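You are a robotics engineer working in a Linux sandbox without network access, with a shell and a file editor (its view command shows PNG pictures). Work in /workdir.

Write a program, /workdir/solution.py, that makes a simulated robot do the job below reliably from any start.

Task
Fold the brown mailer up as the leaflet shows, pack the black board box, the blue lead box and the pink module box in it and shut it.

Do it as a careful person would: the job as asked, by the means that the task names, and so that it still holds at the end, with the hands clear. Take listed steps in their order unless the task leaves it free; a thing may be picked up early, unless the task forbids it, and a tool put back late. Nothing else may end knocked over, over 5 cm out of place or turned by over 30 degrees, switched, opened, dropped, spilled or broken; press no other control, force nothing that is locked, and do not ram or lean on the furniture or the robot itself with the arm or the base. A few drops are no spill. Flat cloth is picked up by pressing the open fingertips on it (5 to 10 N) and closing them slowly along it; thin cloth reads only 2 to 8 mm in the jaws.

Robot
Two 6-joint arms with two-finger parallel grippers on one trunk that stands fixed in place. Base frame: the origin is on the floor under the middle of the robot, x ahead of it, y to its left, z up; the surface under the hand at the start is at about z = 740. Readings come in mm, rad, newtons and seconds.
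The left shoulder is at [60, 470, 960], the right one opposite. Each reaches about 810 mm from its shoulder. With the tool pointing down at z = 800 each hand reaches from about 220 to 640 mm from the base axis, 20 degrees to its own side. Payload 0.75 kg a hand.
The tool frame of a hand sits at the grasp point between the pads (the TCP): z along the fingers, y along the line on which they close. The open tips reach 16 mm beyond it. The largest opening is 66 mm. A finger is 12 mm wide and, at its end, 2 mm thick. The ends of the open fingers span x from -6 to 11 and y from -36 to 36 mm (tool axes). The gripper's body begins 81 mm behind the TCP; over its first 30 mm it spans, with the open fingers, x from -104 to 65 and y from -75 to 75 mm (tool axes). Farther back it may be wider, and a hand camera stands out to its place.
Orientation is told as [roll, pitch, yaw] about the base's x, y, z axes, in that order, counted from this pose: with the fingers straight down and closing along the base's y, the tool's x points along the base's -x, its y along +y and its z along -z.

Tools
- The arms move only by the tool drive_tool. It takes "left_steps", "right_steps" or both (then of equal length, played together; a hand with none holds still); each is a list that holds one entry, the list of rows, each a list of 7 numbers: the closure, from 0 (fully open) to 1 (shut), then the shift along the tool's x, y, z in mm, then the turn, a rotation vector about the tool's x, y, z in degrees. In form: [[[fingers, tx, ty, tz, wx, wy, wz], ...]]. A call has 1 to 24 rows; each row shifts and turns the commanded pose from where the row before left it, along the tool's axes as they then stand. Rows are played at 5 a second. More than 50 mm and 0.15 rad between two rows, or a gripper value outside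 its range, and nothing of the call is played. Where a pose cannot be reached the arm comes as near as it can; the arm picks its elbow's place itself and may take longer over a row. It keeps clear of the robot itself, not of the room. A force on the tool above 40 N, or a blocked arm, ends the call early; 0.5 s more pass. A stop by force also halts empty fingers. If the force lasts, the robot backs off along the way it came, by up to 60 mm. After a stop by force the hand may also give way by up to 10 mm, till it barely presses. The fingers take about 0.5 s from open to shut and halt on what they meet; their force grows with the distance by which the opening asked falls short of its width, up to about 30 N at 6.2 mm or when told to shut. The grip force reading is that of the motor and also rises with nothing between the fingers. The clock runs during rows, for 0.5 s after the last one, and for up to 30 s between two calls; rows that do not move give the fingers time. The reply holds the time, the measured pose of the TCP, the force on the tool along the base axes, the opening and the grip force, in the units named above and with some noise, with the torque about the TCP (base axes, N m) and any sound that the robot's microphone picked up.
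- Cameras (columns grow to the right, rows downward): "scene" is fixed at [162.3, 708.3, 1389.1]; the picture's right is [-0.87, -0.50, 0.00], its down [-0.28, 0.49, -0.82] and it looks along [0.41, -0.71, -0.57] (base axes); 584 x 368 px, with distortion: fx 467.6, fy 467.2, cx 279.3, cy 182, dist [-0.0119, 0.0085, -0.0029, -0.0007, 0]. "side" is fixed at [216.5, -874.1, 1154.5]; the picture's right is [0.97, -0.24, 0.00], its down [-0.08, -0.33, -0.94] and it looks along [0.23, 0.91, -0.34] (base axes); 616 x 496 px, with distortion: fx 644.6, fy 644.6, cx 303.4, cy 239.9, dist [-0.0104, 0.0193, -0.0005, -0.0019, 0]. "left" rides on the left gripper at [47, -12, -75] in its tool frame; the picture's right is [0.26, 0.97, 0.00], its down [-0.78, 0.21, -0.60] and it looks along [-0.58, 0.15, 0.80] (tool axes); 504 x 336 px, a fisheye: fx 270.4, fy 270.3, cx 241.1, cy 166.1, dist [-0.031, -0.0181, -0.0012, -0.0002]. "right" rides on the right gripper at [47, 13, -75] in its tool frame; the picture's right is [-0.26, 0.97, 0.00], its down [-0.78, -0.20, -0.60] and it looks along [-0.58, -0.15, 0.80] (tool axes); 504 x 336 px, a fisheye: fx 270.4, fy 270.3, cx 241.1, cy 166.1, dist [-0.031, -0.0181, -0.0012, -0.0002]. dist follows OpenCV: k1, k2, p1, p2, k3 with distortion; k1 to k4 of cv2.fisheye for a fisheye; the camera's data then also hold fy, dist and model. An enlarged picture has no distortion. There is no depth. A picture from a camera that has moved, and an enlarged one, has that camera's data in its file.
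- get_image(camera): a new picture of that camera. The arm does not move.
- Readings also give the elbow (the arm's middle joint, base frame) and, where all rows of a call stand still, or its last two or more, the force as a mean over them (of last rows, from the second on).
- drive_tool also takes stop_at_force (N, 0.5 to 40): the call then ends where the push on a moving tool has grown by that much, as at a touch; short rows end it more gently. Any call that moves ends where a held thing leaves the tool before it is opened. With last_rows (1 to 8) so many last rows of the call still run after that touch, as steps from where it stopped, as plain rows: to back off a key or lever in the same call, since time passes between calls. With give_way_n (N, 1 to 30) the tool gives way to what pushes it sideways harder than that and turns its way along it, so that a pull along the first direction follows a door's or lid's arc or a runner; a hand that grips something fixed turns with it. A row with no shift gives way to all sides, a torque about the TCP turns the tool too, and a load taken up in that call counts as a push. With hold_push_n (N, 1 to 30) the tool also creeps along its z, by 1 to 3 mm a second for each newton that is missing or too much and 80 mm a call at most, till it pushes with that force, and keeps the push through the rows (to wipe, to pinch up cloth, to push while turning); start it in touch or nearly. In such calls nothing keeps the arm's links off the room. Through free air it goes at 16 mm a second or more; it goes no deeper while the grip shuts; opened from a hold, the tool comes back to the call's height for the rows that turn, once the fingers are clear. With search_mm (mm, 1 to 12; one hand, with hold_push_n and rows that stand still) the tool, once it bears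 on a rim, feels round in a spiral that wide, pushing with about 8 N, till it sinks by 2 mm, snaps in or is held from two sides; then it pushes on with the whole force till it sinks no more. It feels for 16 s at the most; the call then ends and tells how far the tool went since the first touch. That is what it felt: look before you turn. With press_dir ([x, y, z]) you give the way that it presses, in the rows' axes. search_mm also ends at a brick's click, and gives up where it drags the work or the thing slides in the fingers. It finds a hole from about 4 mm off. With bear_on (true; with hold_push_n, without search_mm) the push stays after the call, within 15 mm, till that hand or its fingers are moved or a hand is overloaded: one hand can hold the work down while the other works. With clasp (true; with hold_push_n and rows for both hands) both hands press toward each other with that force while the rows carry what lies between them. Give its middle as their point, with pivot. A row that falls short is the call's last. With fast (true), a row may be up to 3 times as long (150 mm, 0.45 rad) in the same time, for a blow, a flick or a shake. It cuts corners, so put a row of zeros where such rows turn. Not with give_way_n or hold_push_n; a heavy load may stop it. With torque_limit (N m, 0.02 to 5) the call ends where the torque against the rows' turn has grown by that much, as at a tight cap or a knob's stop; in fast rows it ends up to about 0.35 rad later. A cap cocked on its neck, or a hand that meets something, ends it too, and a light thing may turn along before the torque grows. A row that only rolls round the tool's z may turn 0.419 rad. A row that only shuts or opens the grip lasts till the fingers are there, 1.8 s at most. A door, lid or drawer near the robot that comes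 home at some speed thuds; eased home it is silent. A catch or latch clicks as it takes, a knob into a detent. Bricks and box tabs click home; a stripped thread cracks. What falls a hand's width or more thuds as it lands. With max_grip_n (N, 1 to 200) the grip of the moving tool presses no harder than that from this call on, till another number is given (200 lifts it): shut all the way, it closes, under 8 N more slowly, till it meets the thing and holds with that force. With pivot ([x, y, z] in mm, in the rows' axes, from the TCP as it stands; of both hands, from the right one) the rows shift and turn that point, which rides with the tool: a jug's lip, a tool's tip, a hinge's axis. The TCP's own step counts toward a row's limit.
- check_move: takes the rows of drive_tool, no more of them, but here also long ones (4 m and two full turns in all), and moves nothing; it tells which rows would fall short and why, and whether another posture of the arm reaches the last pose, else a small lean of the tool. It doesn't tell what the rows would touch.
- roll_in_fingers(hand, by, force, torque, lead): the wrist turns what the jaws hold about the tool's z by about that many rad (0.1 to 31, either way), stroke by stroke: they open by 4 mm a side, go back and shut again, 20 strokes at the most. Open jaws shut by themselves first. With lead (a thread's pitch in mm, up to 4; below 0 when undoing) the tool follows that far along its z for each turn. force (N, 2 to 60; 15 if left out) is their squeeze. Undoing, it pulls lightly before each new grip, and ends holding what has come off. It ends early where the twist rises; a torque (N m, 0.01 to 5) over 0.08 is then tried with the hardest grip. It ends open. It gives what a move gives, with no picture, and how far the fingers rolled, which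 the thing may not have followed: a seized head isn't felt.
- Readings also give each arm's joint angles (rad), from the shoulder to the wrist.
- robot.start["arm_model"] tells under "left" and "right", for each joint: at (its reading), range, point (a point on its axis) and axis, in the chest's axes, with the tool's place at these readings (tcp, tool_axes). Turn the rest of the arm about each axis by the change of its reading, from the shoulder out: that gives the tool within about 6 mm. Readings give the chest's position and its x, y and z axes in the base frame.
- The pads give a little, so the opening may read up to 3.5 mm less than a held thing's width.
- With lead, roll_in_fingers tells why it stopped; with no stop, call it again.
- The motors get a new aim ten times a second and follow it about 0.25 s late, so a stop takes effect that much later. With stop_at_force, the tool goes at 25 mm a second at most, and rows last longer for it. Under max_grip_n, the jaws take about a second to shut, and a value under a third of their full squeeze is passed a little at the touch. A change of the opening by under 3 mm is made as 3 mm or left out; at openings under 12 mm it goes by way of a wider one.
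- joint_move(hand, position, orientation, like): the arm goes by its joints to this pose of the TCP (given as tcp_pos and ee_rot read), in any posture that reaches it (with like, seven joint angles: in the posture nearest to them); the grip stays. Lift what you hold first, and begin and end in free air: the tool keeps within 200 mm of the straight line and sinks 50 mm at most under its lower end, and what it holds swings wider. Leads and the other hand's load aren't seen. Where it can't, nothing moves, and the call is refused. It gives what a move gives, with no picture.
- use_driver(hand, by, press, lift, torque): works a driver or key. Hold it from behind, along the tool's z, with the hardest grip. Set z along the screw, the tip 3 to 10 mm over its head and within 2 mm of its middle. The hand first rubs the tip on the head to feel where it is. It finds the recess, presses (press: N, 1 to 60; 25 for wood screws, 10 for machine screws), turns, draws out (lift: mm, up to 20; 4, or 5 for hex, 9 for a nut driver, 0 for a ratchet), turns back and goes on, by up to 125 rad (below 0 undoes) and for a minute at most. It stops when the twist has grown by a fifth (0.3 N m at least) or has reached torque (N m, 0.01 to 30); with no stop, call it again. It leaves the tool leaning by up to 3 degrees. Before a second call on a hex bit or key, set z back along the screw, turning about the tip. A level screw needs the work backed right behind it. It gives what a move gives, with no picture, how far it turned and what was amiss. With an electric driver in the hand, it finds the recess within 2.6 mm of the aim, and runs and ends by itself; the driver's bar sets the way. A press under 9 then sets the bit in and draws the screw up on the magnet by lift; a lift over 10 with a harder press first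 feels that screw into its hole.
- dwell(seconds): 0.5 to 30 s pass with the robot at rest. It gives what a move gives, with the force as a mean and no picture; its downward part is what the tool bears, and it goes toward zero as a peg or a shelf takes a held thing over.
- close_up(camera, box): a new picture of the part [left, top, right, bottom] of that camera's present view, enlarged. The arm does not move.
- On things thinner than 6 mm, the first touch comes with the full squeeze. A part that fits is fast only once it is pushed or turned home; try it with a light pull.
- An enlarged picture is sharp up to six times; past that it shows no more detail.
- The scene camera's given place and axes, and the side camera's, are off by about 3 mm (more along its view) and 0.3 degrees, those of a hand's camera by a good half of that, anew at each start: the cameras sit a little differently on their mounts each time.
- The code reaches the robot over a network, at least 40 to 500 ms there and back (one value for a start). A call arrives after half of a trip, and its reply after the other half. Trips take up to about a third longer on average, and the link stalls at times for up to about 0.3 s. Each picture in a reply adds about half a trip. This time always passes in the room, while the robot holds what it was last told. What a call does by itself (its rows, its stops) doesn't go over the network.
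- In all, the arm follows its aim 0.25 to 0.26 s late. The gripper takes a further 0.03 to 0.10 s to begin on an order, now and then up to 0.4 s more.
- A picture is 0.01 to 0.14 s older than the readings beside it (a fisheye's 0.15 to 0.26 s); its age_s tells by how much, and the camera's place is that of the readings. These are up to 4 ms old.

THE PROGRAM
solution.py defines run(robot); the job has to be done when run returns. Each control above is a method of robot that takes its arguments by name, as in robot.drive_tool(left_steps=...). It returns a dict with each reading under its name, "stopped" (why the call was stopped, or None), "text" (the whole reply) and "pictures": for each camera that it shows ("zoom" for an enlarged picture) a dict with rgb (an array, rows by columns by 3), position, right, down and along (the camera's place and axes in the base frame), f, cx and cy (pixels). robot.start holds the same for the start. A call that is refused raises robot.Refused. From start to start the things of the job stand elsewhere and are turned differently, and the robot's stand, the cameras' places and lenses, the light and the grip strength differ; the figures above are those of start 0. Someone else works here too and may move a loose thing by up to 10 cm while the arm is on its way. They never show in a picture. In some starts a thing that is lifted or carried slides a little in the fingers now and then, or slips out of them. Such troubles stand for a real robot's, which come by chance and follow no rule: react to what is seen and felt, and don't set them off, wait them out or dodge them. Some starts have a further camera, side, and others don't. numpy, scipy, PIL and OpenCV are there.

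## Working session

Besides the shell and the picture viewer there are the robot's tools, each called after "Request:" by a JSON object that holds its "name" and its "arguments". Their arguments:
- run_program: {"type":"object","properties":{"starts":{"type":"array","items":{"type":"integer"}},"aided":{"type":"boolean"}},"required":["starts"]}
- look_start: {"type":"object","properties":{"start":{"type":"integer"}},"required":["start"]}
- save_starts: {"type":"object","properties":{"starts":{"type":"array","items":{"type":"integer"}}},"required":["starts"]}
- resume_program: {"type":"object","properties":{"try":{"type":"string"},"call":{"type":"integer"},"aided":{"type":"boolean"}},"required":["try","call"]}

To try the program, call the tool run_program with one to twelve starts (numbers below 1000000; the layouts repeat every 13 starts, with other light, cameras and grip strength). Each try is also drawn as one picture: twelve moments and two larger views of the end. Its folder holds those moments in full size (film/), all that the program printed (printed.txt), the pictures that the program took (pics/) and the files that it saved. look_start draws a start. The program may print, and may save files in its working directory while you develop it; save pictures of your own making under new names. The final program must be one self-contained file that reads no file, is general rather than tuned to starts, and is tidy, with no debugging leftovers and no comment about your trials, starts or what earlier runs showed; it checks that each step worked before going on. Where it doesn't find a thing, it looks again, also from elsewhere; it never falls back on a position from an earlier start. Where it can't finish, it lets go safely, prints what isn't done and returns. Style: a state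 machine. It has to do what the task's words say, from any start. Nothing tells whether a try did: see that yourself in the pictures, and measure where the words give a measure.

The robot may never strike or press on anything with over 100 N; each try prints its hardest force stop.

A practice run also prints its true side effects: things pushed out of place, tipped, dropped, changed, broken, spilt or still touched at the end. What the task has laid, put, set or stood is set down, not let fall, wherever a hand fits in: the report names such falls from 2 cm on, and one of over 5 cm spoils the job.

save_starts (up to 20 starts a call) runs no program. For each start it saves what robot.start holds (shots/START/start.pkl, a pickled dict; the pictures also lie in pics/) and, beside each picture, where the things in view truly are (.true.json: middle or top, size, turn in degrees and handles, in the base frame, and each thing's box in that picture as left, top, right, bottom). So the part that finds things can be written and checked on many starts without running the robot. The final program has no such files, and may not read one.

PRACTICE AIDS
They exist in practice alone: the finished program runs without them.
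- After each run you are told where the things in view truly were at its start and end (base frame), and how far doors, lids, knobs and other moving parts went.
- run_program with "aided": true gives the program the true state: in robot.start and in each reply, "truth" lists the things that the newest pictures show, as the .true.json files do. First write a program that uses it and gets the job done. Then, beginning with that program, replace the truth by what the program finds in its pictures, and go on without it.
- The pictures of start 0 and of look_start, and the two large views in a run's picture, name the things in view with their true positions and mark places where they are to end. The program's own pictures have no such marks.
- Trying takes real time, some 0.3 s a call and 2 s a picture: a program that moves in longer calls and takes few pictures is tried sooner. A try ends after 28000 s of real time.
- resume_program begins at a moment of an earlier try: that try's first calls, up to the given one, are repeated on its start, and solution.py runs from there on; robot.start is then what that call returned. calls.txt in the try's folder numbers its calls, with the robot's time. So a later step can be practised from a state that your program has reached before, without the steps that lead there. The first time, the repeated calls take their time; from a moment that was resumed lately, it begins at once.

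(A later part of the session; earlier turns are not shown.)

```bash
cd /workdir && cat dev/harness.py dev/mk.py dev/dry.py dev/lg.sh dev/ed.py dev/last.sh
```

```text
# ======== development harness
import pickle, base64, zlib, copy, os, time, traceback
DRY=False
np.set_printoptions(precision=1, suppress=True, linewidth=170)
def log(*a):
    if not DRY:
        with open('log.txt','a') as f: print(*a,file=f)
class Tap:
    def __init__(s, robot, n=0): s._r=robot; s.n=n; s.start=robot.start; s.Refused=robot.Refused; s.truth={}; s.fresh={}; s.film=0; s.t=0
    def __getattr__(s, k):
        def f(**kw):
            r=getattr(s._r,k)(**kw); s.n+=1; s.t=r.get('time',s.t)
            if k=='dwell': s.fresh={}
            if r.get('truth'): s.truth={t['name']:t for t in r['truth']}; s.fresh.update(s.truth)
            if k=='drive_tool':
                extra=[l for l in r['text'].split('\n') if l and not l.startswith(('left_','right_','chest','time','left joints','right joints','stops so far'))]
                if extra: log('   !',s.n,[e[:150] for e in extra])
            return r
        return f
def short(n): return ''.join(w[0] for w in n.split()).upper() if ' ' in n else n
TN={'brown mailer '+k:v for k,v in {'front wall':'front','back wall':'back','lid':'lid','tuck flap':'tuck'}.items()}
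for _s in HANDS:
    for k,v in {'front ear':'front ear','back ear':'back ear','outer wall':'outer','wall top':'rim','inner wall':'inner','lid wing':'wing','wing':'wing'}.items(): TN[f'brown mailer {_s} {k}']=f'{_s} {v}'
CEN={'back':(85.3,0),'lid':(169.5,0),'tuck':(249,0),'front':(-85.3,0)}
for _s,_g in SIGN.items(): CEN.update({f'{_s} {k}':(u,_g*v) for k,(u,v) in {'back ear':(84.5,124.5),'front ear':(-84.5,124.5),'wing':(168,115),'outer':(0,132.3),'rim':(0,164.7),'inner':(0,196.3)}.items()})
def infer(A,T,m):
    C={TN.get(n,n):np.array(t['centre']) for n,t in T.items() if 'now' in t}
    def chain(n): return [] if n=='floor' else [n]+chain(PANELS[n][0])
    miss=sorted({k for n in C if n in CEN for k in chain(n)}-set(A))
    if not miss: return
    def res(x):
        f=Mailer(*m['centre'][:2],m['yaw']+90,{**dict.fromkeys(CREASES,0),**{k:v for k,v in A.items() if k in CEN},**dict(zip(miss,x))},m['centre'][2]-1.5).frames()
        return np.concatenate([f[n][0]@[*CEN[n],1.5]+f[n][1]-c for n,c in C.items() if n in CEN]+[x*.003])
    A.update(zip(miss,least_squares(res,np.full(len(miss),50.)).x))
def true_state(T):
    m=T.get('brown mailer'); A={TN[n]:t['now'] for n,t in T.items() if 'now' in t and n in TN}
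    if m: infer(A,T,m)
    return m,A
def told(m,A): return f"{(*m['centre'],wrap(m['yaw']+90),m['tilt']) if m else None} "+' '.join(f"{short(n)}={a:.0f}" for n,a in sorted(A.items()) if abs(a)>2.5)
def see(j, tag='', at=(0,0,50), size=520, cam='side', save=True):
    tap=j.body.robot
    if DRY or not AIDED or not SEE: return
    if cam not in j.cams: cam='scene'
    c=j.cams[cam]; d=j.mailer.to_base(at)-c['position']; z=d@c['along']
    u=c['cx']+c['f']*(d@c['right'])/z; v=c['cy']+c['f']*(d@c['down'])/z; w=c['f']*size/z/2; H,W=c['shape']; h=w*H/W
    try: p=tap.close_up(camera=cam,box=[int(b) for b in [max(0,u-w),max(0,v-h),min(W,u+w),min(H,v+h)]])['pictures']['zoom']
    except tap.Refused: return
    if save: cv2.imwrite(f's{tap.film:02d}.png',p['rgb'][:,:,::-1]); tap.film+=1
    log('  T',tap.film-1 if save else '',tag,told(*true_state(tap.truth)))
def say(j, hand, tag='', finger=0.):
    a=j.arms[hand]; p,R=a.pose(); M=j.mailer.axes
    log('    ',tag,hand[0],j.mailer.to_local(p+R[:,1]*finger*SIGN[hand]),'lag',a.lag()@M,'F',np.array(j.body.reply[hand+'_ft_force'])@M,'gap',j.body.gap(hand))
def packed(views): return [dict({k:v for k,v in c.items() if k not in('rgb','colours','hidden')},**({'hid':np.packbits(c['hidden'])} if 'hidden' in c else {}),png=cv2.imencode('.png',c['rgb'])[1]) for c in views]
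def note(j,tag,*a,views=None,**more):
    log(tag,*a); tap=j.body.robot
    if views and not DRY: pickle.dump(dict(tag=tag,views=packed(views),white=j.eyes.white,truth=dict(tap.fresh),mailer=vars(j.mailer),job=plain(j),**more),open(f'look{tap.n:04d}.pk','wb'))
def plain(o):
    if isinstance(o,(Body,Eyes,Arm,Kinematics,Mailer,Job,Item)): return ('@',type(o).__name__,{k:plain(v) for k,v in vars(o).items() if k not in('robot','move') and not(k in('arms','body') and isinstance(o,Eyes)) and not(k=='arms' and isinstance(o,Job))})
    if isinstance(o,dict): return {k:plain(v) for k,v in o.items() if k not in('pictures','rgb','colours','truth')}
    return o
def revive(o):
    if isinstance(o,tuple) and len(o)==3 and isinstance(o[0],str) and o[0]=='@':
        c=globals()[o[1]]; x=c.__new__(c); vars(x).update(revive(o[2])); return x
    if isinstance(o,dict): return {k:revive(v) for k,v in o.items()}
    return o
class Stop(Exception): pass
UNTIL=None
def mark(j, state):
    n=j.body.robot.n; tag='_'.join(str(s if isinstance(s,str) else s[0]) for s in state)+str(j.tried(*state)+1)
    if not DRY: pickle.dump((n,dict(job=plain(j),state=state)),open(f'mark_{tag}.pk','wb')); log('MARK',tag,n,f't={j.body.robot.t:.0f}')
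    j.trail=getattr(j,'trail',[])+[tag]
    if UNTIL and tag.startswith(UNTIL): raise Stop(tag)
def oops(j,e):
    log('TROUBLE',e,[f.name for f in traceback.extract_tb(e.__traceback__)][1:])
    if DRY: raise e
def before(j,views,creases):
    tap=j.body.robot
    if DRY: return
    tap.seen=dict(tap.fresh); tap.fresh={}
    pickle.dump(dict(tag='LOOK',views=packed(views),white=j.eyes.white,truth=tap.seen,mailer=copy.deepcopy(vars(j.mailer)),creases=list(creases)),open(f'look{tap.n:04d}.pk','wb'))
def after(j,creases):
    tap=j.body.robot; m=j.mailer
    if DRY: return
    t,A=true_state(tap.seen); e=''
    if t: e=f"err {m.x-t['centre'][0]:.1f} {m.y-t['centre'][1]:.1f} {wrap(m.heading-t['yaw']-90):.1f}"
    log('LOOK',tap.n,f'{m.x:.0f} {m.y:.0f} {m.heading:.1f}',e,*[f"{short(c)}={m.angles[c]:.0f}"+(f"({A[c]:.0f})" if c in A else '') for c in creases],'|',*[f"{short(n)}={a:.0f}" for n,a in sorted(A.items()) if abs(a)>2.5 and n not in creases and abs(a-m.angles[n])>3])
    if j.packed and t:
        tm=Mailer(*t['centre'][:2],t['yaw']+90); log('  items',*[f"{n.split()[0]} {tm.to_local(i['centre'])} {wrap(i['yaw']-tm.heading,180):.0f} t{i['tilt']}" for n,i in tap.seen.items() if n.split()[0] in j.packed])
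def inbox(j,hand,name):
    if not DRY: vs=j.eyes.look(hand); note(j,'inbox',name,titem(j,name),views=vs); find_item(vs,name)
def run(robot):
    j=begin(robot); t=time.time(); j.trail=[]
    try:
        failed=j.work(STATE)
        if failed: j.give_up(failed)
        else: print('ALL DONE')
    except Stop: pass
    print(' '.join(t for t in j.trail if not t.endswith('1') and not t.startswith('centre')),'..',j.trail[-1]); log('real',time.time()-t)
STATE=('survey',)
def begin(robot):
    global AIDED,STATE
    AIDED='truth' in robot.start or bool(RESUME)
    if RESUME:
        n,st=pickle.loads(zlib.decompress(base64.b64decode(RESUME))); j=revive(st['job']); STATE=st['state']; tap=Tap(robot,n)
        j.body.robot=j.eyes.robot=tap; j.arms=j.eyes.arms=j.body.arms; j.move=j.body.move; j.eyes.body=j.body
        return j
    j=Job(Tap(robot)); j.cams={k:dict({a:b for a,b in v.items() if a!='rgb'},shape=v['rgb'].shape[:2]) for k,v in robot.start['pictures'].items()}
    return j
SEE=False; AIDED=True
def titem(j,name,_=0):
    for n,t in j.body.robot.truth.items():
        if n.startswith(name): return 'true',t['centre'],t['yaw'],t['tilt']
#!/usr/bin/env python3
# mk.py [run mark] < experiment
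import sys,glob,base64,zlib,pickle
src=''.join(open(f).read() for f in sorted(glob.glob('/workdir/parts/*.py')))+open('/workdir/dev/harness.py').read()
res=''
if len(sys.argv)>2:
    f=glob.glob(f'/workdir/runs/{sys.argv[1]}*/mark_{sys.argv[2]}.pk')[0]; raw=open(f,'rb').read()
    res=base64.b64encode(zlib.compress(raw)).decode(); print(f.split('/')[-2],'call',pickle.loads(raw)[0])
exp=sys.stdin.read(); open('/workdir/tmp/exp.py','w').write(exp)
out=src+f'RESUME={res!r}\n'+exp; compile(out,'s','exec'); open('/workdir/solution.py','w').write(out)
# dry run of solution.py (a resume experiment): reach and clearance
import sys,numpy as np,pickle,traceback
sys.path.insert(0,'/workdir/dev'); import clr
G={'__name__':'sol'}; exec(open('/workdir/solution.py').read(),G)
class Fake:
    Refused=KeyError; start=pickle.load(open('/workdir/shots/5/start.pkl','rb'))
    def dwell(s,**kw): return {}
    def drive_tool(s,**kw):
        r={'stopped':None,'text':'click click' if kw.get('max_grip_n')==8 else ''}
        for h,a in J[0].arms.items():
            q=np.zeros(7); q[[0,1,3,4,5,6]]=a.aim; r[h+'_joint angles']=q; r[h+'_finger_gap']=max(6,66*(1-a.grip)); r[h+'_ft_force']=np.zeros(3)
        return r
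J=[]; ob=G['begin']
def begin(r):
    J.append(ob(r))
    if J[0].mailer is None: J[0].mailer=G['Mailer'](*[float(a) for a in (sys.argv[sys.argv.index('-m')+1] if '-m' in sys.argv else '322,14,6').split(',')])
    return J[0]
import json,glob
LAY=int(sys.argv[sys.argv.index('-l')+1]) if '-l' in sys.argv else 5
def fi(s,names):
    for f in glob.glob(f'/workdir/shots/{LAY}/pics/*.true.json'):
        d=json.load(open(f))
        for t in (d if isinstance(d,list) else d['things']):
            if t['name'].split()[0] in names: n=t['name'].split()[0]; s.items[n]=G['Item'](n,*t['centre'][:2],t['yaw'])
    s.eyes.look=lambda *a,**k:[]
    try: ofi(s,['none'])
    except G['Trouble'] as e:
        if 'reach' in str(e): raise
    s.items.pop('none'); s.bare=np.ones(G['TABLE_MAP'].shape[:2],bool)
ofi=G['Job'].find_items; G['Job'].find_items=fi; G['find_item']=lambda v,n:J[0].items.get(n); G['Job'].check_grip=lambda s:0; G['track']=lambda v,m,c:m; G['Job'].survey=lambda s:0; G['Eyes'].look=lambda *a,**k:[]; G['titem']=lambda *a:0
G['begin']=begin; G['DRY']=True
oon=G['Job'].on
def on(s,hand,panel,point,angles,*a,**k):
    g=oon(s,hand,panel,point,angles,*a,**k); g.angles={G['sided'](hand,n):v for n,v in angles.items()}; return g
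G['Job'].on=on
om=G['Body'].move; sh=G['short']
def move(s,ways,**kw):
    plans={}; states={}
    for h,goals in ways.items():
        a=s.arms[h]; keep=(a.aim,a.grip,a.force); plans[h]=[]; states[h]=[]
        try:
            for g in goals:
                p=a.plan([g]); plans[h]+=p; states[h]+=[getattr(g,'angles',None)]*len(p); a.aim,a.grip,a.force=p[-1]
        finally: a.aim,a.grip,a.force=keep
    n=max(map(len,plans.values())); low=gap=q5=plate=lim=1e9; jump=0; hit={}; ang={}
    for i in range(n):
        C={}
        for h in ways:
            st=states[h][min(i,len(states[h])-1)]; ang={**ang,**st} if st else {k:v for k,v in ang.items() if len(ways)>1}
        m=J[0].mailer.supposing(ang)
        for h,a in s.arms.items():
            q,g=(plans[h][min(i,len(plans[h])-1)][:2] if h in plans else (a.aim,a.grip)); p,R=a.pose(q)
            B=p+clr.BODY@R.T; F=clr.fingers(g); Fw=p+F@R.T; C[h]=np.vstack([B[::7],Fw[::5]])
            if h in plans or ang:
                for k,(d,_,near) in clr.panel_dist(G,m,B).items():
                    if d<6: hit.setdefault(h[0]+'BODY-'+(sh(k) if ' ' in k else k),[]).append((i,d))
                for k,(d,_,near) in clr.panel_dist(G,m,Fw).items():
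                    if len(near) and (h in plans or -F[near,2].min()>8): hit.setdefault(h[0]+'-'+(sh(k) if ' ' in k else k),[]).append((i,-F[near,2].min()))
            if h in plans:
                low=min(low,B[:,2].min()-740); q5=min(q5,abs(np.degrees(q[4]))); pr=plans[h][min(i,len(plans[h]))-1][0] if i else a.aim; jump=max(jump,np.degrees(np.abs(q-pr).max()))
                plate=min(plate,np.maximum(B[:,0]-180,B[:,2]-833).min()); lim=min(lim,np.degrees(np.minimum(q-a.kin.limits[:,0],a.kin.limits[:,1]-q).min()))
        gap=min(gap,np.linalg.norm(C['left'][:,None]-C['right'],axis=2).min())
    msg=[f'{k} {v:.0f}' for k,v,t in(('low',low,low<15),('hands',gap,gap<35),('q5',q5,q5<15),('jump',jump,jump>14),('plate',plate,plate<15),('lim',lim,lim<8)) if t]
    msg+=[f"{k}[{v[0][0]}-{v[-1][0]}/{n} {(min if 'BODY' in k else max)(x[1] for x in v):.0f}]" for k,v in hit.items() if 'BODY' in k or max(x[1] for x in v)>(5 if '-a' not in sys.argv else -1) and '-b' not in sys.argv]
    if msg or '-v' in sys.argv:
        fr=[f for f in traceback.extract_stack() if f.filename=='<string>' and f.name not in('move','play')]
        print('>'.join(f'{f.name}:{f.lineno-L0 if f.lineno>L0 else f.lineno}' for f in fr[-2:]),*msg,*([{h[0]:np.degrees(p[-1][0]).round() for h,p in plans.items()}] if '-v' in sys.argv else []))
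    om(s,ways,**kw)
L0=open('/workdir/solution.py').read().split('\nRESUME=')[0].count('\n')+2
G['Body'].move=move
try: G['run'](Fake()); print('dry ok')
except Exception as e:
    print('DRY FAIL',repr(e),[(f.name,f.lineno-L0 if f.lineno>L0 else f.lineno) for f in traceback.extract_tb(e.__traceback__) if f.filename=='<string>'])
#!/bin/bash
# lg.sh run from to
grep -v "^     [0-9]\|^      l \|   find\|^table\|lower\|^     down" /workdir/runs/$1/log.txt | awk -v a="MARK $2" -v b="MARK ${3:-zzz}" 'index($0,a){p=1} index($0,b){p=0} p' | sed 's/; the commanded pose is now the measured one//; s/ (the readings are from.*//' | cut -c1-${W:-150}
def rep(p,*pairs):
    s=open(p).read()
    for a,b in pairs:
        assert a in s,a; s=s.replace(a,b)
    open(p,'w').write(s)
def sub(p,a,b,new):
    s=open(p).read(); i=s.index(a); k=s.index(b,i) if b else len(s); open(p,'w').write(s[:i]+new+s[k:])
#!/bin/bash
R=$(ls -d /workdir/runs/* | tail -1); echo $R
python3 /workdir/dev/mont.py ${1:-4} ${2:-420} "$R/${3:-s??}.png"
```

```bash
cd /workdir && cat parts/50_walls.py parts/22_track.py; ls runs | tail -5; ls runs/061*; cat tmp/v5.py
```

```text
class Folding(Workplace):
    """The steps that make a tray of the blank."""

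    def by_wing(self, back, wing, lid=0.0, tipped=0.0, reach=116, **more):
        """The right hand's goal while it holds its wing, with the back wall at this angle and
        the floor tipped up about the front crease."""
        goal = self.on("right", "wing", (182, reach, CARD / 2),
                       {"back": back, "lid": lid, "wing": wing}, (0, 90, 0, 180), ride=True, **more)
        rot = turn(self.mailer.axes[:, 1], -tipped)
        crease = self.mailer.to_base([-WALL_U, 0, CARD / 2])
        goal.point, goal.axes = crease + rot @ (goal.point - crease), rot @ goal.axes
        return goal

    def raise_wing(self):
        """Bend up the right wing, which serves as a handle for the walls."""
        self.hold("left", 172, 35, (0, 35, 6))
        level = self.meet_edge("right", 178, 141, 4.5)

        def edge(a, push):
            return self.on("right", "wing", (178, 141, level * cosd(a)), {"wing": a},
                           (0, 8), (0, -push, 0), finger=JAW)

        self.move({"right": [edge(a, 4) for a in [*LIFT_STEPS, *range(40, 81, 4)]]})
        self.wait(6)
        self.mailer.angles["right wing"] = 38
        self.move({"right": [*(edge(a, 0) for a in range(72, 30, -8)),
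                             self.at("right", 170, 175, 70, (0, 20))],
                   **self.brace("right", (0, 0, 0))})
        self.let_go("left")

    def take_wing(self):
        back, wing = self.angle("right", "back"), self.angle("right", "wing")
        lid = self.angle("right", "lid") if back > 15 else 0
        u, v, z, lean = (np.interp(back, [0, 80], ends)
                         for ends in ((150, 60), (180, 240), (110, 170), (35, 50)))
        self.move({"right": [self.at("right", u, v, z, (0, lean, 0, 90), grip=0.68),
                             self.by_wing(back, wing, lid, reach=152 + back / 4)]}, settle=True)
        self.move({"right": [self.by_wing(back, wing, lid, pace=8), Goal(grip=1.0, rows=4)]})
        say(self,'right','wing')
        if self.body.gap("right") < 0.8:
            raise Trouble("the wing is not in the fingers")

    def start_front_crease(self):
        """Pin the front wall and tip up the rest, so that the wall's edge stays off the table."""
        def tipping(angles):
            return {"right": [self.by_wing(0, 40 - 0.4 * a, tipped=a) for a in angles]}

        self.move(tipping(range(4, 53, 4)))
        self.wait(8)
        self.move(tipping(range(48, 19, -4)))
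        self.let_go("left")
        self.move(tipping(range(16, -1, -4)))
        self.mailer.angles["front"] = 22

    def fold_back_wall(self):
        self.hold("left", 0, 185, (0, 28, 0))
        self.move({"right": [self.by_wing(b, np.interp(b, [0, 100, 160], [40, 0, -35]))
                             for b in np.arange(self.angle("right", "back") + 4, 149, 4)]})

        def ridge(b, off=0, **more):
            return self.on("left", "lid", (LID_U + 7, 30, -off), {"back": b, "lid": 6},
                           (0, 20, -8), **more)

        self.let_go("left", height=90)
        self.move({"left": [ridge(138, shift=50 * UP), ridge(138, 8)]}, settle=True)
        self.move({"left": [ridge(b, push=(0, 0, (b - 136) * 0.6)) for b in range(138, 155, 2)],
                   "right": [self.by_wing(b, -35) for b in range(148, 161, 2)]})
        self.move({"right": [self.by_wing(160, -35, lid) for lid in range(-2, -15, -3)]})
        self.wait(WALL_TIME); say(self,'left','ridge'); see(self,'ridge',size=400)
        self.move({"left": [ridge(140, push=(0, 0, 0), rows=4), ridge(140, shift=50 * UP)],
                   "right": [self.by_wing(146, -30, rows=4)]})
        self.hold("left", 0, 185, (0, 28, 0))
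        self.move({"right": [*(self.by_wing(b, np.interp(b, [88, 160], [-7, -35]))
                               for b in range(138, 87, -5)),
                             Goal(grip=0.3, rows=3), self.by_wing(90, -7, reach=180)]})
        self.mailer.angles.update({"back": 90, "lid": 1, "right wing": -5,
                                   "left back ear": -39, "right back ear": -39})
        self.move({"right": [self.at("right", 60, 240, 170, (0, 50, 0, 90)),
                             self.at("right", -40, 220, 150, (0, 10))]})
        self.let_go("left")

    def fold_front_wall(self):
        def edge(a, effort=1.0, off=0, **more):
            grip, slope = np.interp(a, [90, 116], [0, 0.4]), max(0, 68 - a)
            pose = (66, np.interp(a, [60, 150], [20, 24]), -10)
            aside = np.interp(a, [50, 110], [0, 1])
            push = (np.interp(a, [20, 100, 150], [3.5, 3, 1.5]), -2.5 * aside,
                    np.interp(a, [20, 60, 160], [2, 2.5, 4]))
            point = (-LID_U + 11 * cosd(slope) - off, -25 - 8 * aside, -11 * sind(slope))
            return self.on("right", "front", point, {"front": a}, pose, effort * np.array(push),
                           finger=JAW * (1 - grip), grip=grip, **more)

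        start = self.mailer.angles["front"]
        self.hold("left", 27, 120, (0, 36, 9), back=17)
        self.move({"right": [edge(start, 0, 14, shift=60 * UP), edge(start, 0, 14)]}, settle=True)
        self.move({"right": [edge(start, rows=6)], **self.brace("right", (3, 0, 0), 6)})
        say(self,'left'); see(self,'met',save=False)
        self.move({"right": [edge(a) for a in np.arange(start + 3, 121, 4)]})
        angle = 120
        for effort in (7, 11, 15, 18, 21, 23):
            slant = min(angle + 25, 176)
            push = effort * np.array([sind(slant) / 2, 0.12, cosd(slant) / 1.35])
            goal = edge(angle + 4, rows=4)
            goal.force = self.mailer.axes @ push
            self.move({"right": [goal], **self.brace("right", push * [1, -1, 0], 4, HOLD - 2)})
            u, _, z = self.place_of("right", 0.6 * JAW)
            angle = np.clip(np.degrees(np.arctan2(z - 3, -u - WALL_U)), 120, 150)
            say(self,'right',f'{effort} {angle:.0f}',JAW*.6); say(self,'left'); see(self,'top',save=False)
        self.wait(WALL_TIME); say(self,'right','top',JAW*.6); see(self,'top',size=300)
        self.mailer.angles.update({"front": 92, "left front ear": -30, "right front ear": -30})
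        self.move({"right": [*(edge(a, 0) for a in range(150, 69, -10)),
                             self.at("right", -90, -20, 85, (66, 10), finger=JAW),
                             self.at("right", -70, 210, 130, (0, 10))],
                   **self.brace("right", (0, 0, 0))})
        self.move({"left": [Goal(force=np.zeros(3), rows=2), self.at("left", 20, 125, 25, pace=6),
                            self.at("left", 0, 200, 60), self.at("left", -60, 210, 130, (0, 20))]})

    def fold_ear(self, hand, wall):
        """Sweep an ear round with the shut fingertips, low down so that the wall stays."""
        name, ahead = wall + " ear", wall == "back"
        start = self.mailer.angles[sided(hand, name)]

        def face(a, reach=43, off=0, **more):
            point = ((WALL_U + 15) * (1 if ahead else -1), EAR_V + reach,
                     np.interp(a, [0, 60, 100], [-9, -6, -3]) - off)
            pitches = [0, 10, 12, 16] if ahead else [4, 4, -6, -15]
            pose = (0, np.interp(a, [70, 140], [50, 50 if ahead else 40]),
                    np.interp(a, [0, 40, 140, 170], pitches), -70)
            goal = self.on(hand, name, point, {name: a}, pose, **more)
            goal.point[2] = TABLE + np.interp(a, [0, 90, 140], [20, 20, 13])
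            return goal

        if start > 20:
            before = self.at(hand, 10 if ahead else -10, 195, 50, (0, 50, 8, -70))
        else:
            before = face(start, 95, 13, shift=30 * UP) if ahead else face(start, 43, 13, shift=70 * UP)
        self.move({hand: [before, face(start, 43, 13)]}, settle=True)
        self.move({hand: [face(a, push=(0, 0, np.interp(a - start, [0, 18, 170], [0.3, 1.1, 1.4])))
                          for a in np.linspace(start, 146, 27)]})
        self.wait(SETTING_TIME)
        self.mailer.angles[sided(hand, name)] = 88
        self.move({hand: [*(face(a, push=(0, 0, 0)) for a in range(140, 69, -10)),
                          self.at(hand, 10 if ahead else -10, 195, 60)]})

    def on_flap(self, hand, outer, bow, reach, off, pose=None, push=None, u=0, **more):
        """A goal outside a side flap's inner panel; bow is the fold of its two upper creases."""
        return self.on(hand, "inner", (u, INNER_V + reach, -off),
                       {"outer": outer, "rim": bow / 2, "inner": bow / 2}, pose, push, **more)

    def start_flap(self, hand):
        """Lift a side flap by its edge till that edge stays off the table."""
        level = self.meet_edge(hand, 0, EDGE_V, 4)

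        def edge(a, push):
            return self.on_flap(hand, 0, a, EDGE_V - INNER_V, -level * cosd(a), (0, 8),
                                push * np.array([0, -cosd(min(a, 15)), sind(min(a, 15))]), finger=JAW)

        self.move({hand: [edge(a, 4) for a in LIFT_STEPS]})
        self.wait(10)
        self.mailer.angles.update({hand + " rim": 10, hand + " inner": 10})
        self.move({hand: [*(edge(a, 0) for a in range(34, 15, -6)),
                          self.at(hand, 0, 245, 40, finger=JAW)],
                   **self.brace(hand, (0, 0, 0))})

    def raise_side_wall(self, hand):
        """Get one open finger under the flap's edge and carry the wall up against the ears."""
        outer, bow = self.angle(hand, "outer"), self.angle(hand, "rim", "inner")

        def under(outer, bow, push=0.0, off=0, **more):
            slope = max(0, 55 - outer - bow)
            goal = self.on_flap(hand, outer, bow, 57 - 14 * cosd(slope) + off, 14 * sind(slope),
                                (0, np.interp(outer, [30, 80], [38, 46]), 4), (0, 0, push),
                                finger=JAW, grip=0.0, **more)
            goal.point[2] = max(goal.point[2], TABLE + 4)
            return goal

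        self.move({hand: [under(outer, bow, off=22)]}, settle=True)
        self.move({hand: [under(outer, bow, 0.8, pace=5)], **self.brace(hand, (0, -0.8, 0))})
        self.move({hand: [under(a, bow + min(a - outer, 12), 1.2)
                          for a in np.arange(outer + 2, 91, 3)]})
        see(self,'up',at=(0,SIGN[hand]*100,60),size=300)
        self.bend_rim(hand, bow + 6)

    def bend_rim(self, hand, inner):
        """Push just above the two upper creases, where the lever favours the lower one; that
        one has to be creased well, or the inner panel will not hang low enough to lock."""
        def face(rim, push, reach=12, outer=90, **more):
            return self.on(hand, "inner", (0, INNER_V + reach, 0),
                           {"outer": outer, "rim": rim, "inner": inner}, (0, 46, 8), (0, 0, push),
                           finger=JAW, grip=0.0, **more)

        self.move({hand: [face(0, 0.8, pace=5)]})
        say(self,hand,'near',JAW); see(self,'near',at=(0,SIGN[hand]*100,60),size=300)
        self.move({hand: [face(5, 5, rows=5), *(face(rim, 6) for rim in range(10, 76, 5))],
                   **self.brace(hand, (0, -4, 0), 5)})
        say(self,hand,'bent',JAW); see(self,'bent',at=(0,SIGN[hand]*100,60),size=300)
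        self.wait(SETTING_TIME)
        self.mailer.angles.update({hand + " outer": 52, hand + " rim": 48, hand + " inner": 18})
        self.move({hand: [face(55, 0, rows=4), *(face(45, 0, 20, outer) for outer in range(85, 34, -10)),
                          self.at(hand, -20, 220, 140, (0, 20))],
                   **self.brace(hand, (0, 0, 0))})

    def astride(self, hand, z, grip, lean, off=0, **more):
        """A goal with one finger on each side of a standing side wall."""
        return self.at(hand, -10, WALL_V + 2.5 + off, z, (0, lean, 9, 184),
                       finger=-max(JAW * (1 - grip), 6), grip=grip, **more)

    def roll_side_wall(self, hand):
        """Press the inner panel over and down with one finger; the other ends outside the wall."""
        outer, bow = self.angle(hand, "outer"), self.angle(hand, "rim", "inner")

        def face(outer, bow, push=0.0, off=0, **more):
            return self.on_flap(hand, outer, bow, 42, 2 + off,
                                (0, np.interp(bow, [60, 110], [22, 12]), 9, 190), (0, 0, push),
                                -10, finger=JAW, grip=0.0, **more)

        self.move({hand: [self.at(hand, -50, 220, 140, (0, 15, 10, 190), grip=0.0)]})
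        if outer + bow > 225:
            self.move({hand: [self.astride(hand, z, 0.0, 8, off=14) for z in (90, 45)]}, settle=True)
        else:
            self.move({hand: [face(outer, bow, off=18, shift=max(0, outer + bow - 120) * UP),
                              face(outer, bow, off=18)]}, settle=True)
            last = max(bow, 100)
            self.move({hand: [*(face(a, min(last, bow + 0.3 * (a - outer)), 1)
                                for a in np.linspace(outer, 91, 12)),
                              *(face(91, b, 2) for b in np.linspace(min(last, bow + 18), last, 10))]})
        self.move({hand: [self.astride(hand, z, grip, lean, push=(0, 0, -2), rows=2) for z, grip, lean in
                          ((42, 0.1, 11), (36, 0.2, 9), (28, 0.22, 7), (22, 0.25, 5), (18, 0.3, 3))]})
        self.wait(SETTING_TIME)
        see(self,'down',cam='scene',save=False)

    def lock_side_wall(self, hand):
        """Pinch the inner panel against the outer wall and draw it down till its tabs click."""
        clicks = self.body.clicks
        for _ in range(4):
            self.move({hand: [self.astride(hand, 23, grip, 0, push=(0, 0, 0))
                              for grip in np.linspace(0.36, 1, 10)]}, max_grip_n=200)
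            say(self,hand,'pinch'); see(self,'pinch',cam='scene',save=False)
            if not 5 < self.body.gap(hand) < 14:
                raise Trouble("the side wall does not fold flat")
            self.move({hand: [Goal(rows=3), self.astride(hand, 10, 1, 0, push=(0, 0, -11), rows=12),
                              Goal(rows=3)]}, max_grip_n=8)
            say(self,hand,'slid'); see(self,'slid',save=False,cam='scene')
            self.move({hand: [Goal(force=np.zeros(3), rows=2), Goal(grip=0.6, rows=3),
                              self.astride(hand, 23, 0.6, 0, pace=8)]}, max_grip_n=200)
            if self.body.clicks >= clicks + 2:
                break
        self.mailer.angles.update({hand + " outer": 90, hand + " rim": 90, hand + " inner": 90})
        self.move({hand: [Goal(shift=60 * UP, pace=15), self.at(hand, -60, 210, 130, (0, 15, 10, 190))]})

    def seat_side_wall(self, hand):
        """Press on the rim with the flank of the fingers, so that the tabs go right home."""
        def over(z, **more):
            return self.at(hand, -5, 86, z, (0, 50, 4, -70), grip=1.0, **more)

        self.move({hand: [self.at(hand, -40, 190, 120, (0, 30, 0, -30)), over(84)]}, settle=True)
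        self.move({hand: [over(66, pace=5), over(61, push=(0, 0, -9), rows=5), Goal(rows=3)]})
        say(self,hand,'seat')
        self.move({hand: [over(66, push=(0, 0, 0), rows=3), over(88, pace=10),
                          self.at(hand, -60, 210, 130, (0, 20))]})


def blank_map():
    """For each square millimetre of the flat blank, the number of its panel counted from one."""
    cells = np.zeros((440, 480), np.uint8)
    for number, outline in enumerate(OUTLINES.values(), 1):
        cv2.fillPoly(cells, [np.round(outline[:, 1::-1] + [240, 140]).astype(np.int32)], number)
    return cells


BLANK_MAP = blank_map()


def panel_at(points):
    cells = np.clip(points[..., :2] + [140.5, 240.5], 0, [439, 479]).astype(int)
    return BLANK_MAP[cells[..., 0], cells[..., 1]].astype(int) - 1


def cut_edges():
    """Points along the edges where the card is cut, and the numbers of their panels."""
    borders = [border_samples(panel[3], 2.5) for panel in PANELS.values()]
    points = [flat[panel_at(flat + 2 * outward) < 0] for flat, outward in borders]
    return np.vstack(points), np.repeat(np.arange(len(points)), list(map(len, points)))


CUT_POINTS, CUT_PANELS = cut_edges()


def add_evidence(cam):
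    """Mark where a picture shows card, where it surely does not, and where it has edges."""
    colours = cam["colours"]
    light = (brownness(colours) < 0.06) & (colours.mean(-1) > 0.55)
    cam["votes"] = is_card(colours).astype(np.float32) - light
    shade = np.log(colours.sum(-1) + 0.2)
    slope = np.hypot(cv2.Sobel(shade, -1, 1, 0), cv2.Sobel(shade, -1, 0, 1)) / 8
    edges = cv2.GaussianBlur(np.minimum(slope / 0.06, 1), (0, 0), 1) - 0.33
    cam["edges"] = np.where(grown(cam["votes"] > 0, 3), edges, 0).astype(np.float32)


def support(views, mailer):
    """How well the pictures bear out a mailer, by its silhouette and its cut edges."""
    frames = mailer.frames()
    rots, shifts = map(np.array, zip(*frames.values()))
    places = np.einsum("nij,nj->ni", rots[CUT_PANELS], CUT_POINTS) + shifts[CUT_PANELS]
    local = (places - shifts[:, None]) @ rots
    numbers = np.arange(len(frames))[:, None]
    total = 0.0
    for cam in views:
        total += (cam["votes"] * silhouette(cam, frames)).sum()
        ray = (cam["position"] - shifts[:, None]) @ rots - local
        part = (CARD / 2 - local[..., 2]) / (ray[..., 2] + 1e-9)
        covered = (part > 0.01) & (panel_at(local + part[..., None] * ray) == numbers)
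        pixels = project(cam, places[~covered.any(0)])
        once = np.unique(pixels // 4 @ [1, 9999], return_index=True)[1]
        total += 30 * np.nansum(sample(cam["edges"], pixels[None, once]))
    return total


def scan(views, mailer, move, steps):
    """The best of these steps along one way in which the mailer may differ."""
    options = [mailer.changed(move, step * np.array(list(move.values()))) for step in steps]
    gains = [support(views, option) - 5 * abs(step) for option, step in zip(options, steps)]
    return options[int(np.argmax(gains))]


def refined(views, mailer, creases, reaches):
    keys = [*PLACE, *creases]
    x, _, agree = fit_contours(lambda x: (views, mailer.changed(keys, x)),
                               [15, 15, 5] + [3] * len(creases), reaches)
    return mailer.changed(keys, x)


def track(views, mailer, creases):
    """The mailer as the pictures show it, starting from how it is thought to be."""
    for cam in views:
        add_evidence(cam)
    for steps in (np.arange(-120, 121, 12), np.arange(-36, 37, 6), np.arange(-9, 10, 3)):
        for move in ({"x": 1}, {"y": 1}, {"heading": 0.3}):
            mailer = scan(views, mailer, move, steps)
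    mailer = refined(views, mailer, [], [8, 5])
    moves = [{name: 1} for name in creases]
    moves += [{name: 1, parent: -1} for name in creases for parent in creases
              if parent == PANELS[name][0] and PANELS[name][2] == PANELS[parent][2]]
    fits = []
    for order in (moves, moves[::-1]):
        fit = mailer
        for steps in (np.arange(-20, 21, 4), np.arange(-88, 89, 4), np.arange(-24, 25, 3), np.arange(-6, 7)):
            for move in order:
                fit = scan(views, fit, move, steps)
        fits.append(refined(views, fit, creases, [5, 3]))
    return max(fits, key=lambda fit: support(views, fit))
060_start7
061_start1
061_start12
061_start4
062_start12
runs/061_start1:
calls.txt
film
film.png
log.txt
look0027.pk
look0032.pk
look0037.pk
look0040.pk
look0068.pk
look0073.pk
look0105.pk
look0119.pk
look0133.pk
look0157.pk
look0178.pk
look0210.pk
look0224.pk
look0237.pk
look0267.pk
look0281.pk
look0315.pk
look0351.pk
look0373.pk
look0389.pk
look0419.pk
look0442.pk
look0458.pk
look0487.pk
look0492.pk
look0497.pk
look0502.pk
look0507.pk
look0542.pk
look0552.pk
look0556.pk
look0561.pk
look0596.pk
look0615.pk
look0620.pk
look0623.pk
look0655.pk
look0665.pk
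look0689.pk
look0713.pk
look0741.pk
look0762.pk
mark_back_wall1.pk
mark_centre_3301.pk
mark_centre_3302.pk
mark_centre_3981.pk
mark_centre_3982.pk
mark_centre_3983.pk
mark_clear_blue1.pk
mark_clear_pink1.pk
mark_ears_left1.pk
mark_ears_right1.pk
mark_front_wall1.pk
mark_handle1.pk
mark_lid1.pk
mark_pack_black1.pk
mark_pack_blue1.pk
mark_pack_pink1.pk
mark_search1.pk
mark_side_wall_left1.pk
mark_side_wall_right1.pk
mark_survey1.pk
mark_wing_left1.pk
mark_wing_right1.pk
pics
printed.txt
solution.py

runs/061_start12:
calls.txt
film
film.png
log.txt
look0027.pk
look0032.pk
look0036.pk
look0041.pk
look0060.pk
look0065.pk
look0090.pk
look0105.pk
look0119.pk
look0133.pk
look0146.pk
look0160.pk
look0173.pk
look0187.pk
look0201.pk
look0214.pk
look0228.pk
mark_centre_3301.pk
mark_centre_33010.pk
mark_centre_33011.pk
mark_centre_3302.pk
mark_centre_3303.pk
mark_centre_3304.pk
mark_centre_3305.pk
mark_centre_3306.pk
mark_centre_3307.pk
mark_centre_3308.pk
mark_centre_3309.pk
mark_clear_blue1.pk
mark_clear_pink1.pk
mark_search1.pk
mark_survey1.pk
pics
printed.txt
solution.py

runs/061_start4:
calls.txt
film
film.png
log.txt
look0027.pk
look0032.pk
look0036.pk
look0041.pk
look0069.pk
look0074.pk
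look0096.pk
look0101.pk
look0132.pk
look0147.pk
look0159.pk
look0173.pk
look0195.pk
look0214.pk
look0244.pk
look0257.pk
look0287.pk
look0301.pk
look0334.pk
look0370.pk
look0393.pk
look0410.pk
look0439.pk
look0462.pk
look0479.pk
look0506.pk
look0511.pk
look0518.pk
look0558.pk
look0568.pk
look0572.pk
look0577.pk
look0616.pk
look0635.pk
look0640.pk
look0645.pk
look0691.pk
look0720.pk
look0744.pk
look0754.pk
look0777.pk
look0801.pk
look0825.pk
look0850.pk
look0871.pk
mark_back_wall1.pk
mark_centre_3301.pk
mark_centre_3302.pk
mark_centre_3303.pk
mark_centre_3981.pk
mark_centre_3982.pk
mark_clear_black1.pk
mark_clear_blue1.pk
mark_clear_pink1.pk
mark_ears_left1.pk
mark_ears_right1.pk
mark_front_wall1.pk
mark_handle1.pk
mark_lid1.pk
mark_pack_black1.pk
mark_pack_blue1.pk
mark_pack_pink1.pk
mark_pack_pink2.pk
mark_pack_pink3.pk
mark_recover1.pk
mark_recover2.pk
mark_search1.pk
mark_side_wall_left1.pk
mark_side_wall_right1.pk
mark_survey1.pk
mark_wing_left1.pk
mark_wing_left2.pk
mark_wing_right1.pk
pics
printed.txt
solution.py
import sys; sys.path.insert(0,'dev'); from vl import *
G=load(); G['log']=print; np.set_printoptions(precision=1,suppress=True)
for f in sorted(glob.glob(sys.argv[1]+'/look*.pk')):
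    d=look(G,f)
    if d['tag']!='inbox': continue
    p=d['mailer']; m=G['Mailer'](p['x'],p['y'],p['heading'],p['angles']); T=d['truth']; t=T['brown mailer']; tm=G['Mailer'](*t['centre'][:2],t['yaw']+90)
    print(f[-20:],[(n[:4],tm.to_local(i['centre'])[:2]) for n,i in T.items() if 'box' in n and abs(tm.to_local(i['centre'])[1])<100])
    for n in G['SIZES']: G['log']=lambda *a:a[3]>.3 and print(*a); G['find_in_tray'](d['views'],m,n)
```

```bash
cd /workdir && grep -v "^table\|   find" runs/061_start4/log.txt | awk '/MARK pack_black1/{p=1} /MARK lid1/{p=0} p' | sed 's/; the commanded pose is now the measured one//; s/ (the readings are from.*//' | cut -c1-170 | grep -v "^hover"
```

```text
MARK pack_black1 506 t=1205
     lower r [ 122.4 -413.4    6.3] lag [-1.9  3.5 -4.7] F [-1.  -0.2  1. ] gap 65.9
     lower r [ 122.7 -415.8    3.1] lag [-1.6  1.  -1.9] F [-6.   0.3  8.1] gap 65.9
     picked r [ 124.3 -416.2    4.3] lag [-0.   0.7 -0.7] F [0.9 0.8 0.3] gap 49.2
     lower r [ -2.5 -42.6  51.3] lag [-0.5 -2.6 -5.7] F [1.2 0.1 0.7] gap 49.2
     lower r [ -2.8 -40.5  29.8] lag [-0.8 -0.5 -5.2] F [0.7 0.8 0.8] gap 49.2
     lower r [ -2.2 -42.2  14.2] lag [-0.2 -2.2 -5.8] F [-0.5  0.6  1. ] gap 49.2
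     down r [ -2.5 -43.6   6.7] lag [-0.4 -3.6 -8.3] F [-1.2 -0.8  1.6] gap 49.2
     down r [ -2.1 -43.1   6.8] lag [-0.1 -3.1 -4.2] F [-2.3 -2.8  5.9] gap 49.2
     down r [ -1.  -42.1   6.6] lag [ 1.  -2.1 -0.4] F [-3.6 -4.   9.2] gap 49.2
inbox black ('true', [408.0, -63.0, 752.0], 4.0, 0)
LOOK 568 404 -21 2.4 err 2.4 -1.1 -0.6 | LFE=90 LI=87 RFE=90 RI=87
  items black [  3.7 -43.3  12. ] 1 t0
MARK pack_blue1 568 t=1295
     lower l [ 75.6 342.9   9.8] lag [-3.  -2.5 -3.2] F [-1.8  1.1  0.9] gap 65.9
     lower l [ 78.8 341.8   4.8] lag [ 0.2 -3.6 -0.2] F [0.3 0.8 1.2] gap 65.9
     picked l [ 78.8 342.3   5.8] lag [ 0.2 -3.1  0.8] F [ 1.6 -0.9  0.7] gap 44.8
     lower l [-1.6 41.7 55.4] lag [ 0.4 -0.3 -1.6] F [-0.4  1.5  0.7] gap 44.8
     lower l [-0.1 40.7 34.2] lag [ 1.9 -1.3 -0.8] F [ 0.4 -0.1  0.5] gap 44.8
     lower l [-2.6 45.  15.9] lag [-0.6  3.  -4.1] F [-2.6  4.   1.2] gap 44.8
     down l [-2.9 42.6 10.8] lag [-0.9  0.6 -4.2] F [-1.7  3.8  0.4] gap 44.8
     down l [-2.7 42.6  8.2] lag [-0.7  0.6 -2.8] F [-2.   3.6  1.8] gap 44.8
     down l [-1.8 41.5  7.9] lag [ 0.2 -0.5  0.9] F [-2.2  4.7  3.9] gap 44.8
inbox blue ('true', [404.0, 21.0, 753.0], -178.0, 0)
LOOK 635 405 -22 2.4 err 3.1 -1.1 -0.6 | LFE=90 LI=87 RFE=90 RI=87
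  items black [  4.2 -53.3  12. ] 2 t0 blue [ 5.4 44.8 13. ] -2 t0
MARK pack_pink1 635 t=1379
     lower r [  11.7 -413.8   21.2] lag [-0.3  0.8 -4.8] F [-0.1 -0.5  1.2] gap 65.9
     lower r [   8.1 -414.1   12.1] lag [-3.9  0.5 -5.9] F [-2.2 -1.2  1.9] gap 65.9
     picked r [  13.7 -414.6   17.1] lag [ 1.7 -0.  -0.9] F [ 0.9 -0.1  0.5] gap 41.4
     lower r [-3.1  0.7 63.8] lag [-1.1 -0.8 -6.2] F [0.6 0.3 0.5] gap 41.4
     lower r [-0.7 -1.8 41.2] lag [ 1.3 -3.3 -6.8] F [0.4 1.1 0.5] gap 41.4
     lower r [ 0.   3.3 39. ] lag [2.  1.8 6. ] F [-2.1 -5.2 13.2] gap 41.4
TROUBLE something is in the way of the hand ['do_pack', 'put', 'lower']
MARK recover1 678 t=1434
LOOK 691 406 -20 2.5 err 2.1 -1.2 -0.5 | LFE=90 LI=87 RFE=90 RI=87
  items black [  4.2 -54.3  12. ] 2 t0 blue [ 4.4 44.8 13. ] -2 t0
MARK pack_pink2 691 t=1450
     lower r [-2.5 -1.2 62.4] lag [-0.5 -2.7 -7.6] F [0.4 0.5 1.3] gap 41.4
     lower r [-3.1 -2.1 39.8] lag [-1.1 -3.6 -8.2] F [-0.7 -0.9  0.3] gap 41.4
     lower r [-0.1  1.8 38. ] lag [1.9 0.3 5. ] F [-4.6 -4.2 12.6] gap 41.4
TROUBLE something is in the way of the hand ['do_pack', 'put', 'lower']
MARK recover2 707 t=1469
LOOK 720 406 -20 2.5 err 2.2 -1.1 -0.5 | LFE=90 LI=87 RFE=90 RI=87
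  items black [  4.2 -53.3  12. ] 2 t0 blue [ 5.4 44.8 13. ] -2 t0
MARK pack_pink3 720 t=1485
     lower r [-1.3 -1.6 61.7] lag [ 0.7 -3.1 -8.3] F [0.6 1.2 1.2] gap 41.4
     lower r [-2.4 -1.  41.8] lag [-0.4 -2.5 -6.2] F [ 0.7 -0.   0.3] gap 41.4
     lower r [-5.2 -4.4 21.3] lag [ -3.2  -5.9 -11.7] F [-2.9 -3.1  0.8] gap 41.4
     down r [-3.8 -2.1 19.4] lag [-1.8 -3.6 -8.6] F [-3.5 -2.7  1.8] gap 41.4
     down r [-4.4 -1.2 18.9] lag [-2.4 -2.7 -5.1] F [-3.3 -4.9  6.2] gap 41.4
     down r [-3.9 -1.  18.5] lag [-1.9 -2.5 -1.5] F [-4.2 -5.1 10.6] gap 41.4
inbox pink ('true', [406.0, -20.0, 760.0], -177.0, 0)
LOOK 754 407 -20 2.4 err 2.8 -1.0 -0.6 | LFE=90 LI=87 RFE=90 RI=87
  items black [  5.  -57.3  12. ] 3 t0 blue [ 6.9 54.7 13. ] -3 t0 pink [ 1.9 -1.1 20. ] 0 t0
MARK wing_right1 754 t=1527
LOOK 777 407 -21 2.5 err 2.4 -2.2 -0.5 lid=-2(-2) RW=90(90) | LFE=90 LI=87 RFE=90 RI=87
  items black [  5.  -57.3  12. ] 3 t0 blue [ 6.8 53.7 13. ] -3 t0 pink [-0.1 -2.  20. ] 0 t0
MARK wing_left1 777 t=1590
LOOK 801 408 -19 3.2 err 2.0 -1.3 0.2 lid=11(8) LW=32(33) | LFE=90 LI=87 RFE=90 RI=87
  items black [  5.  -57.3  12. ] 3 t0 blue [ 6.9 54.7 13. ] -2 t0 pink [ 0.  0. 20.] 1 t0
MARK wing_left2 801 t=1659
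LOOK 825 410 -17 3.0 err 2.4 -1.9 0.0 lid=5(5) LW=93(90) | LFE=90 LI=87 RFE=90 RI=87
  items black [  5.  -57.3  12. ] 3 t0 blue [ 6.9 54.7 13. ] -2 t0 pink [-0.1 -1.  20. ] 1 t0
```

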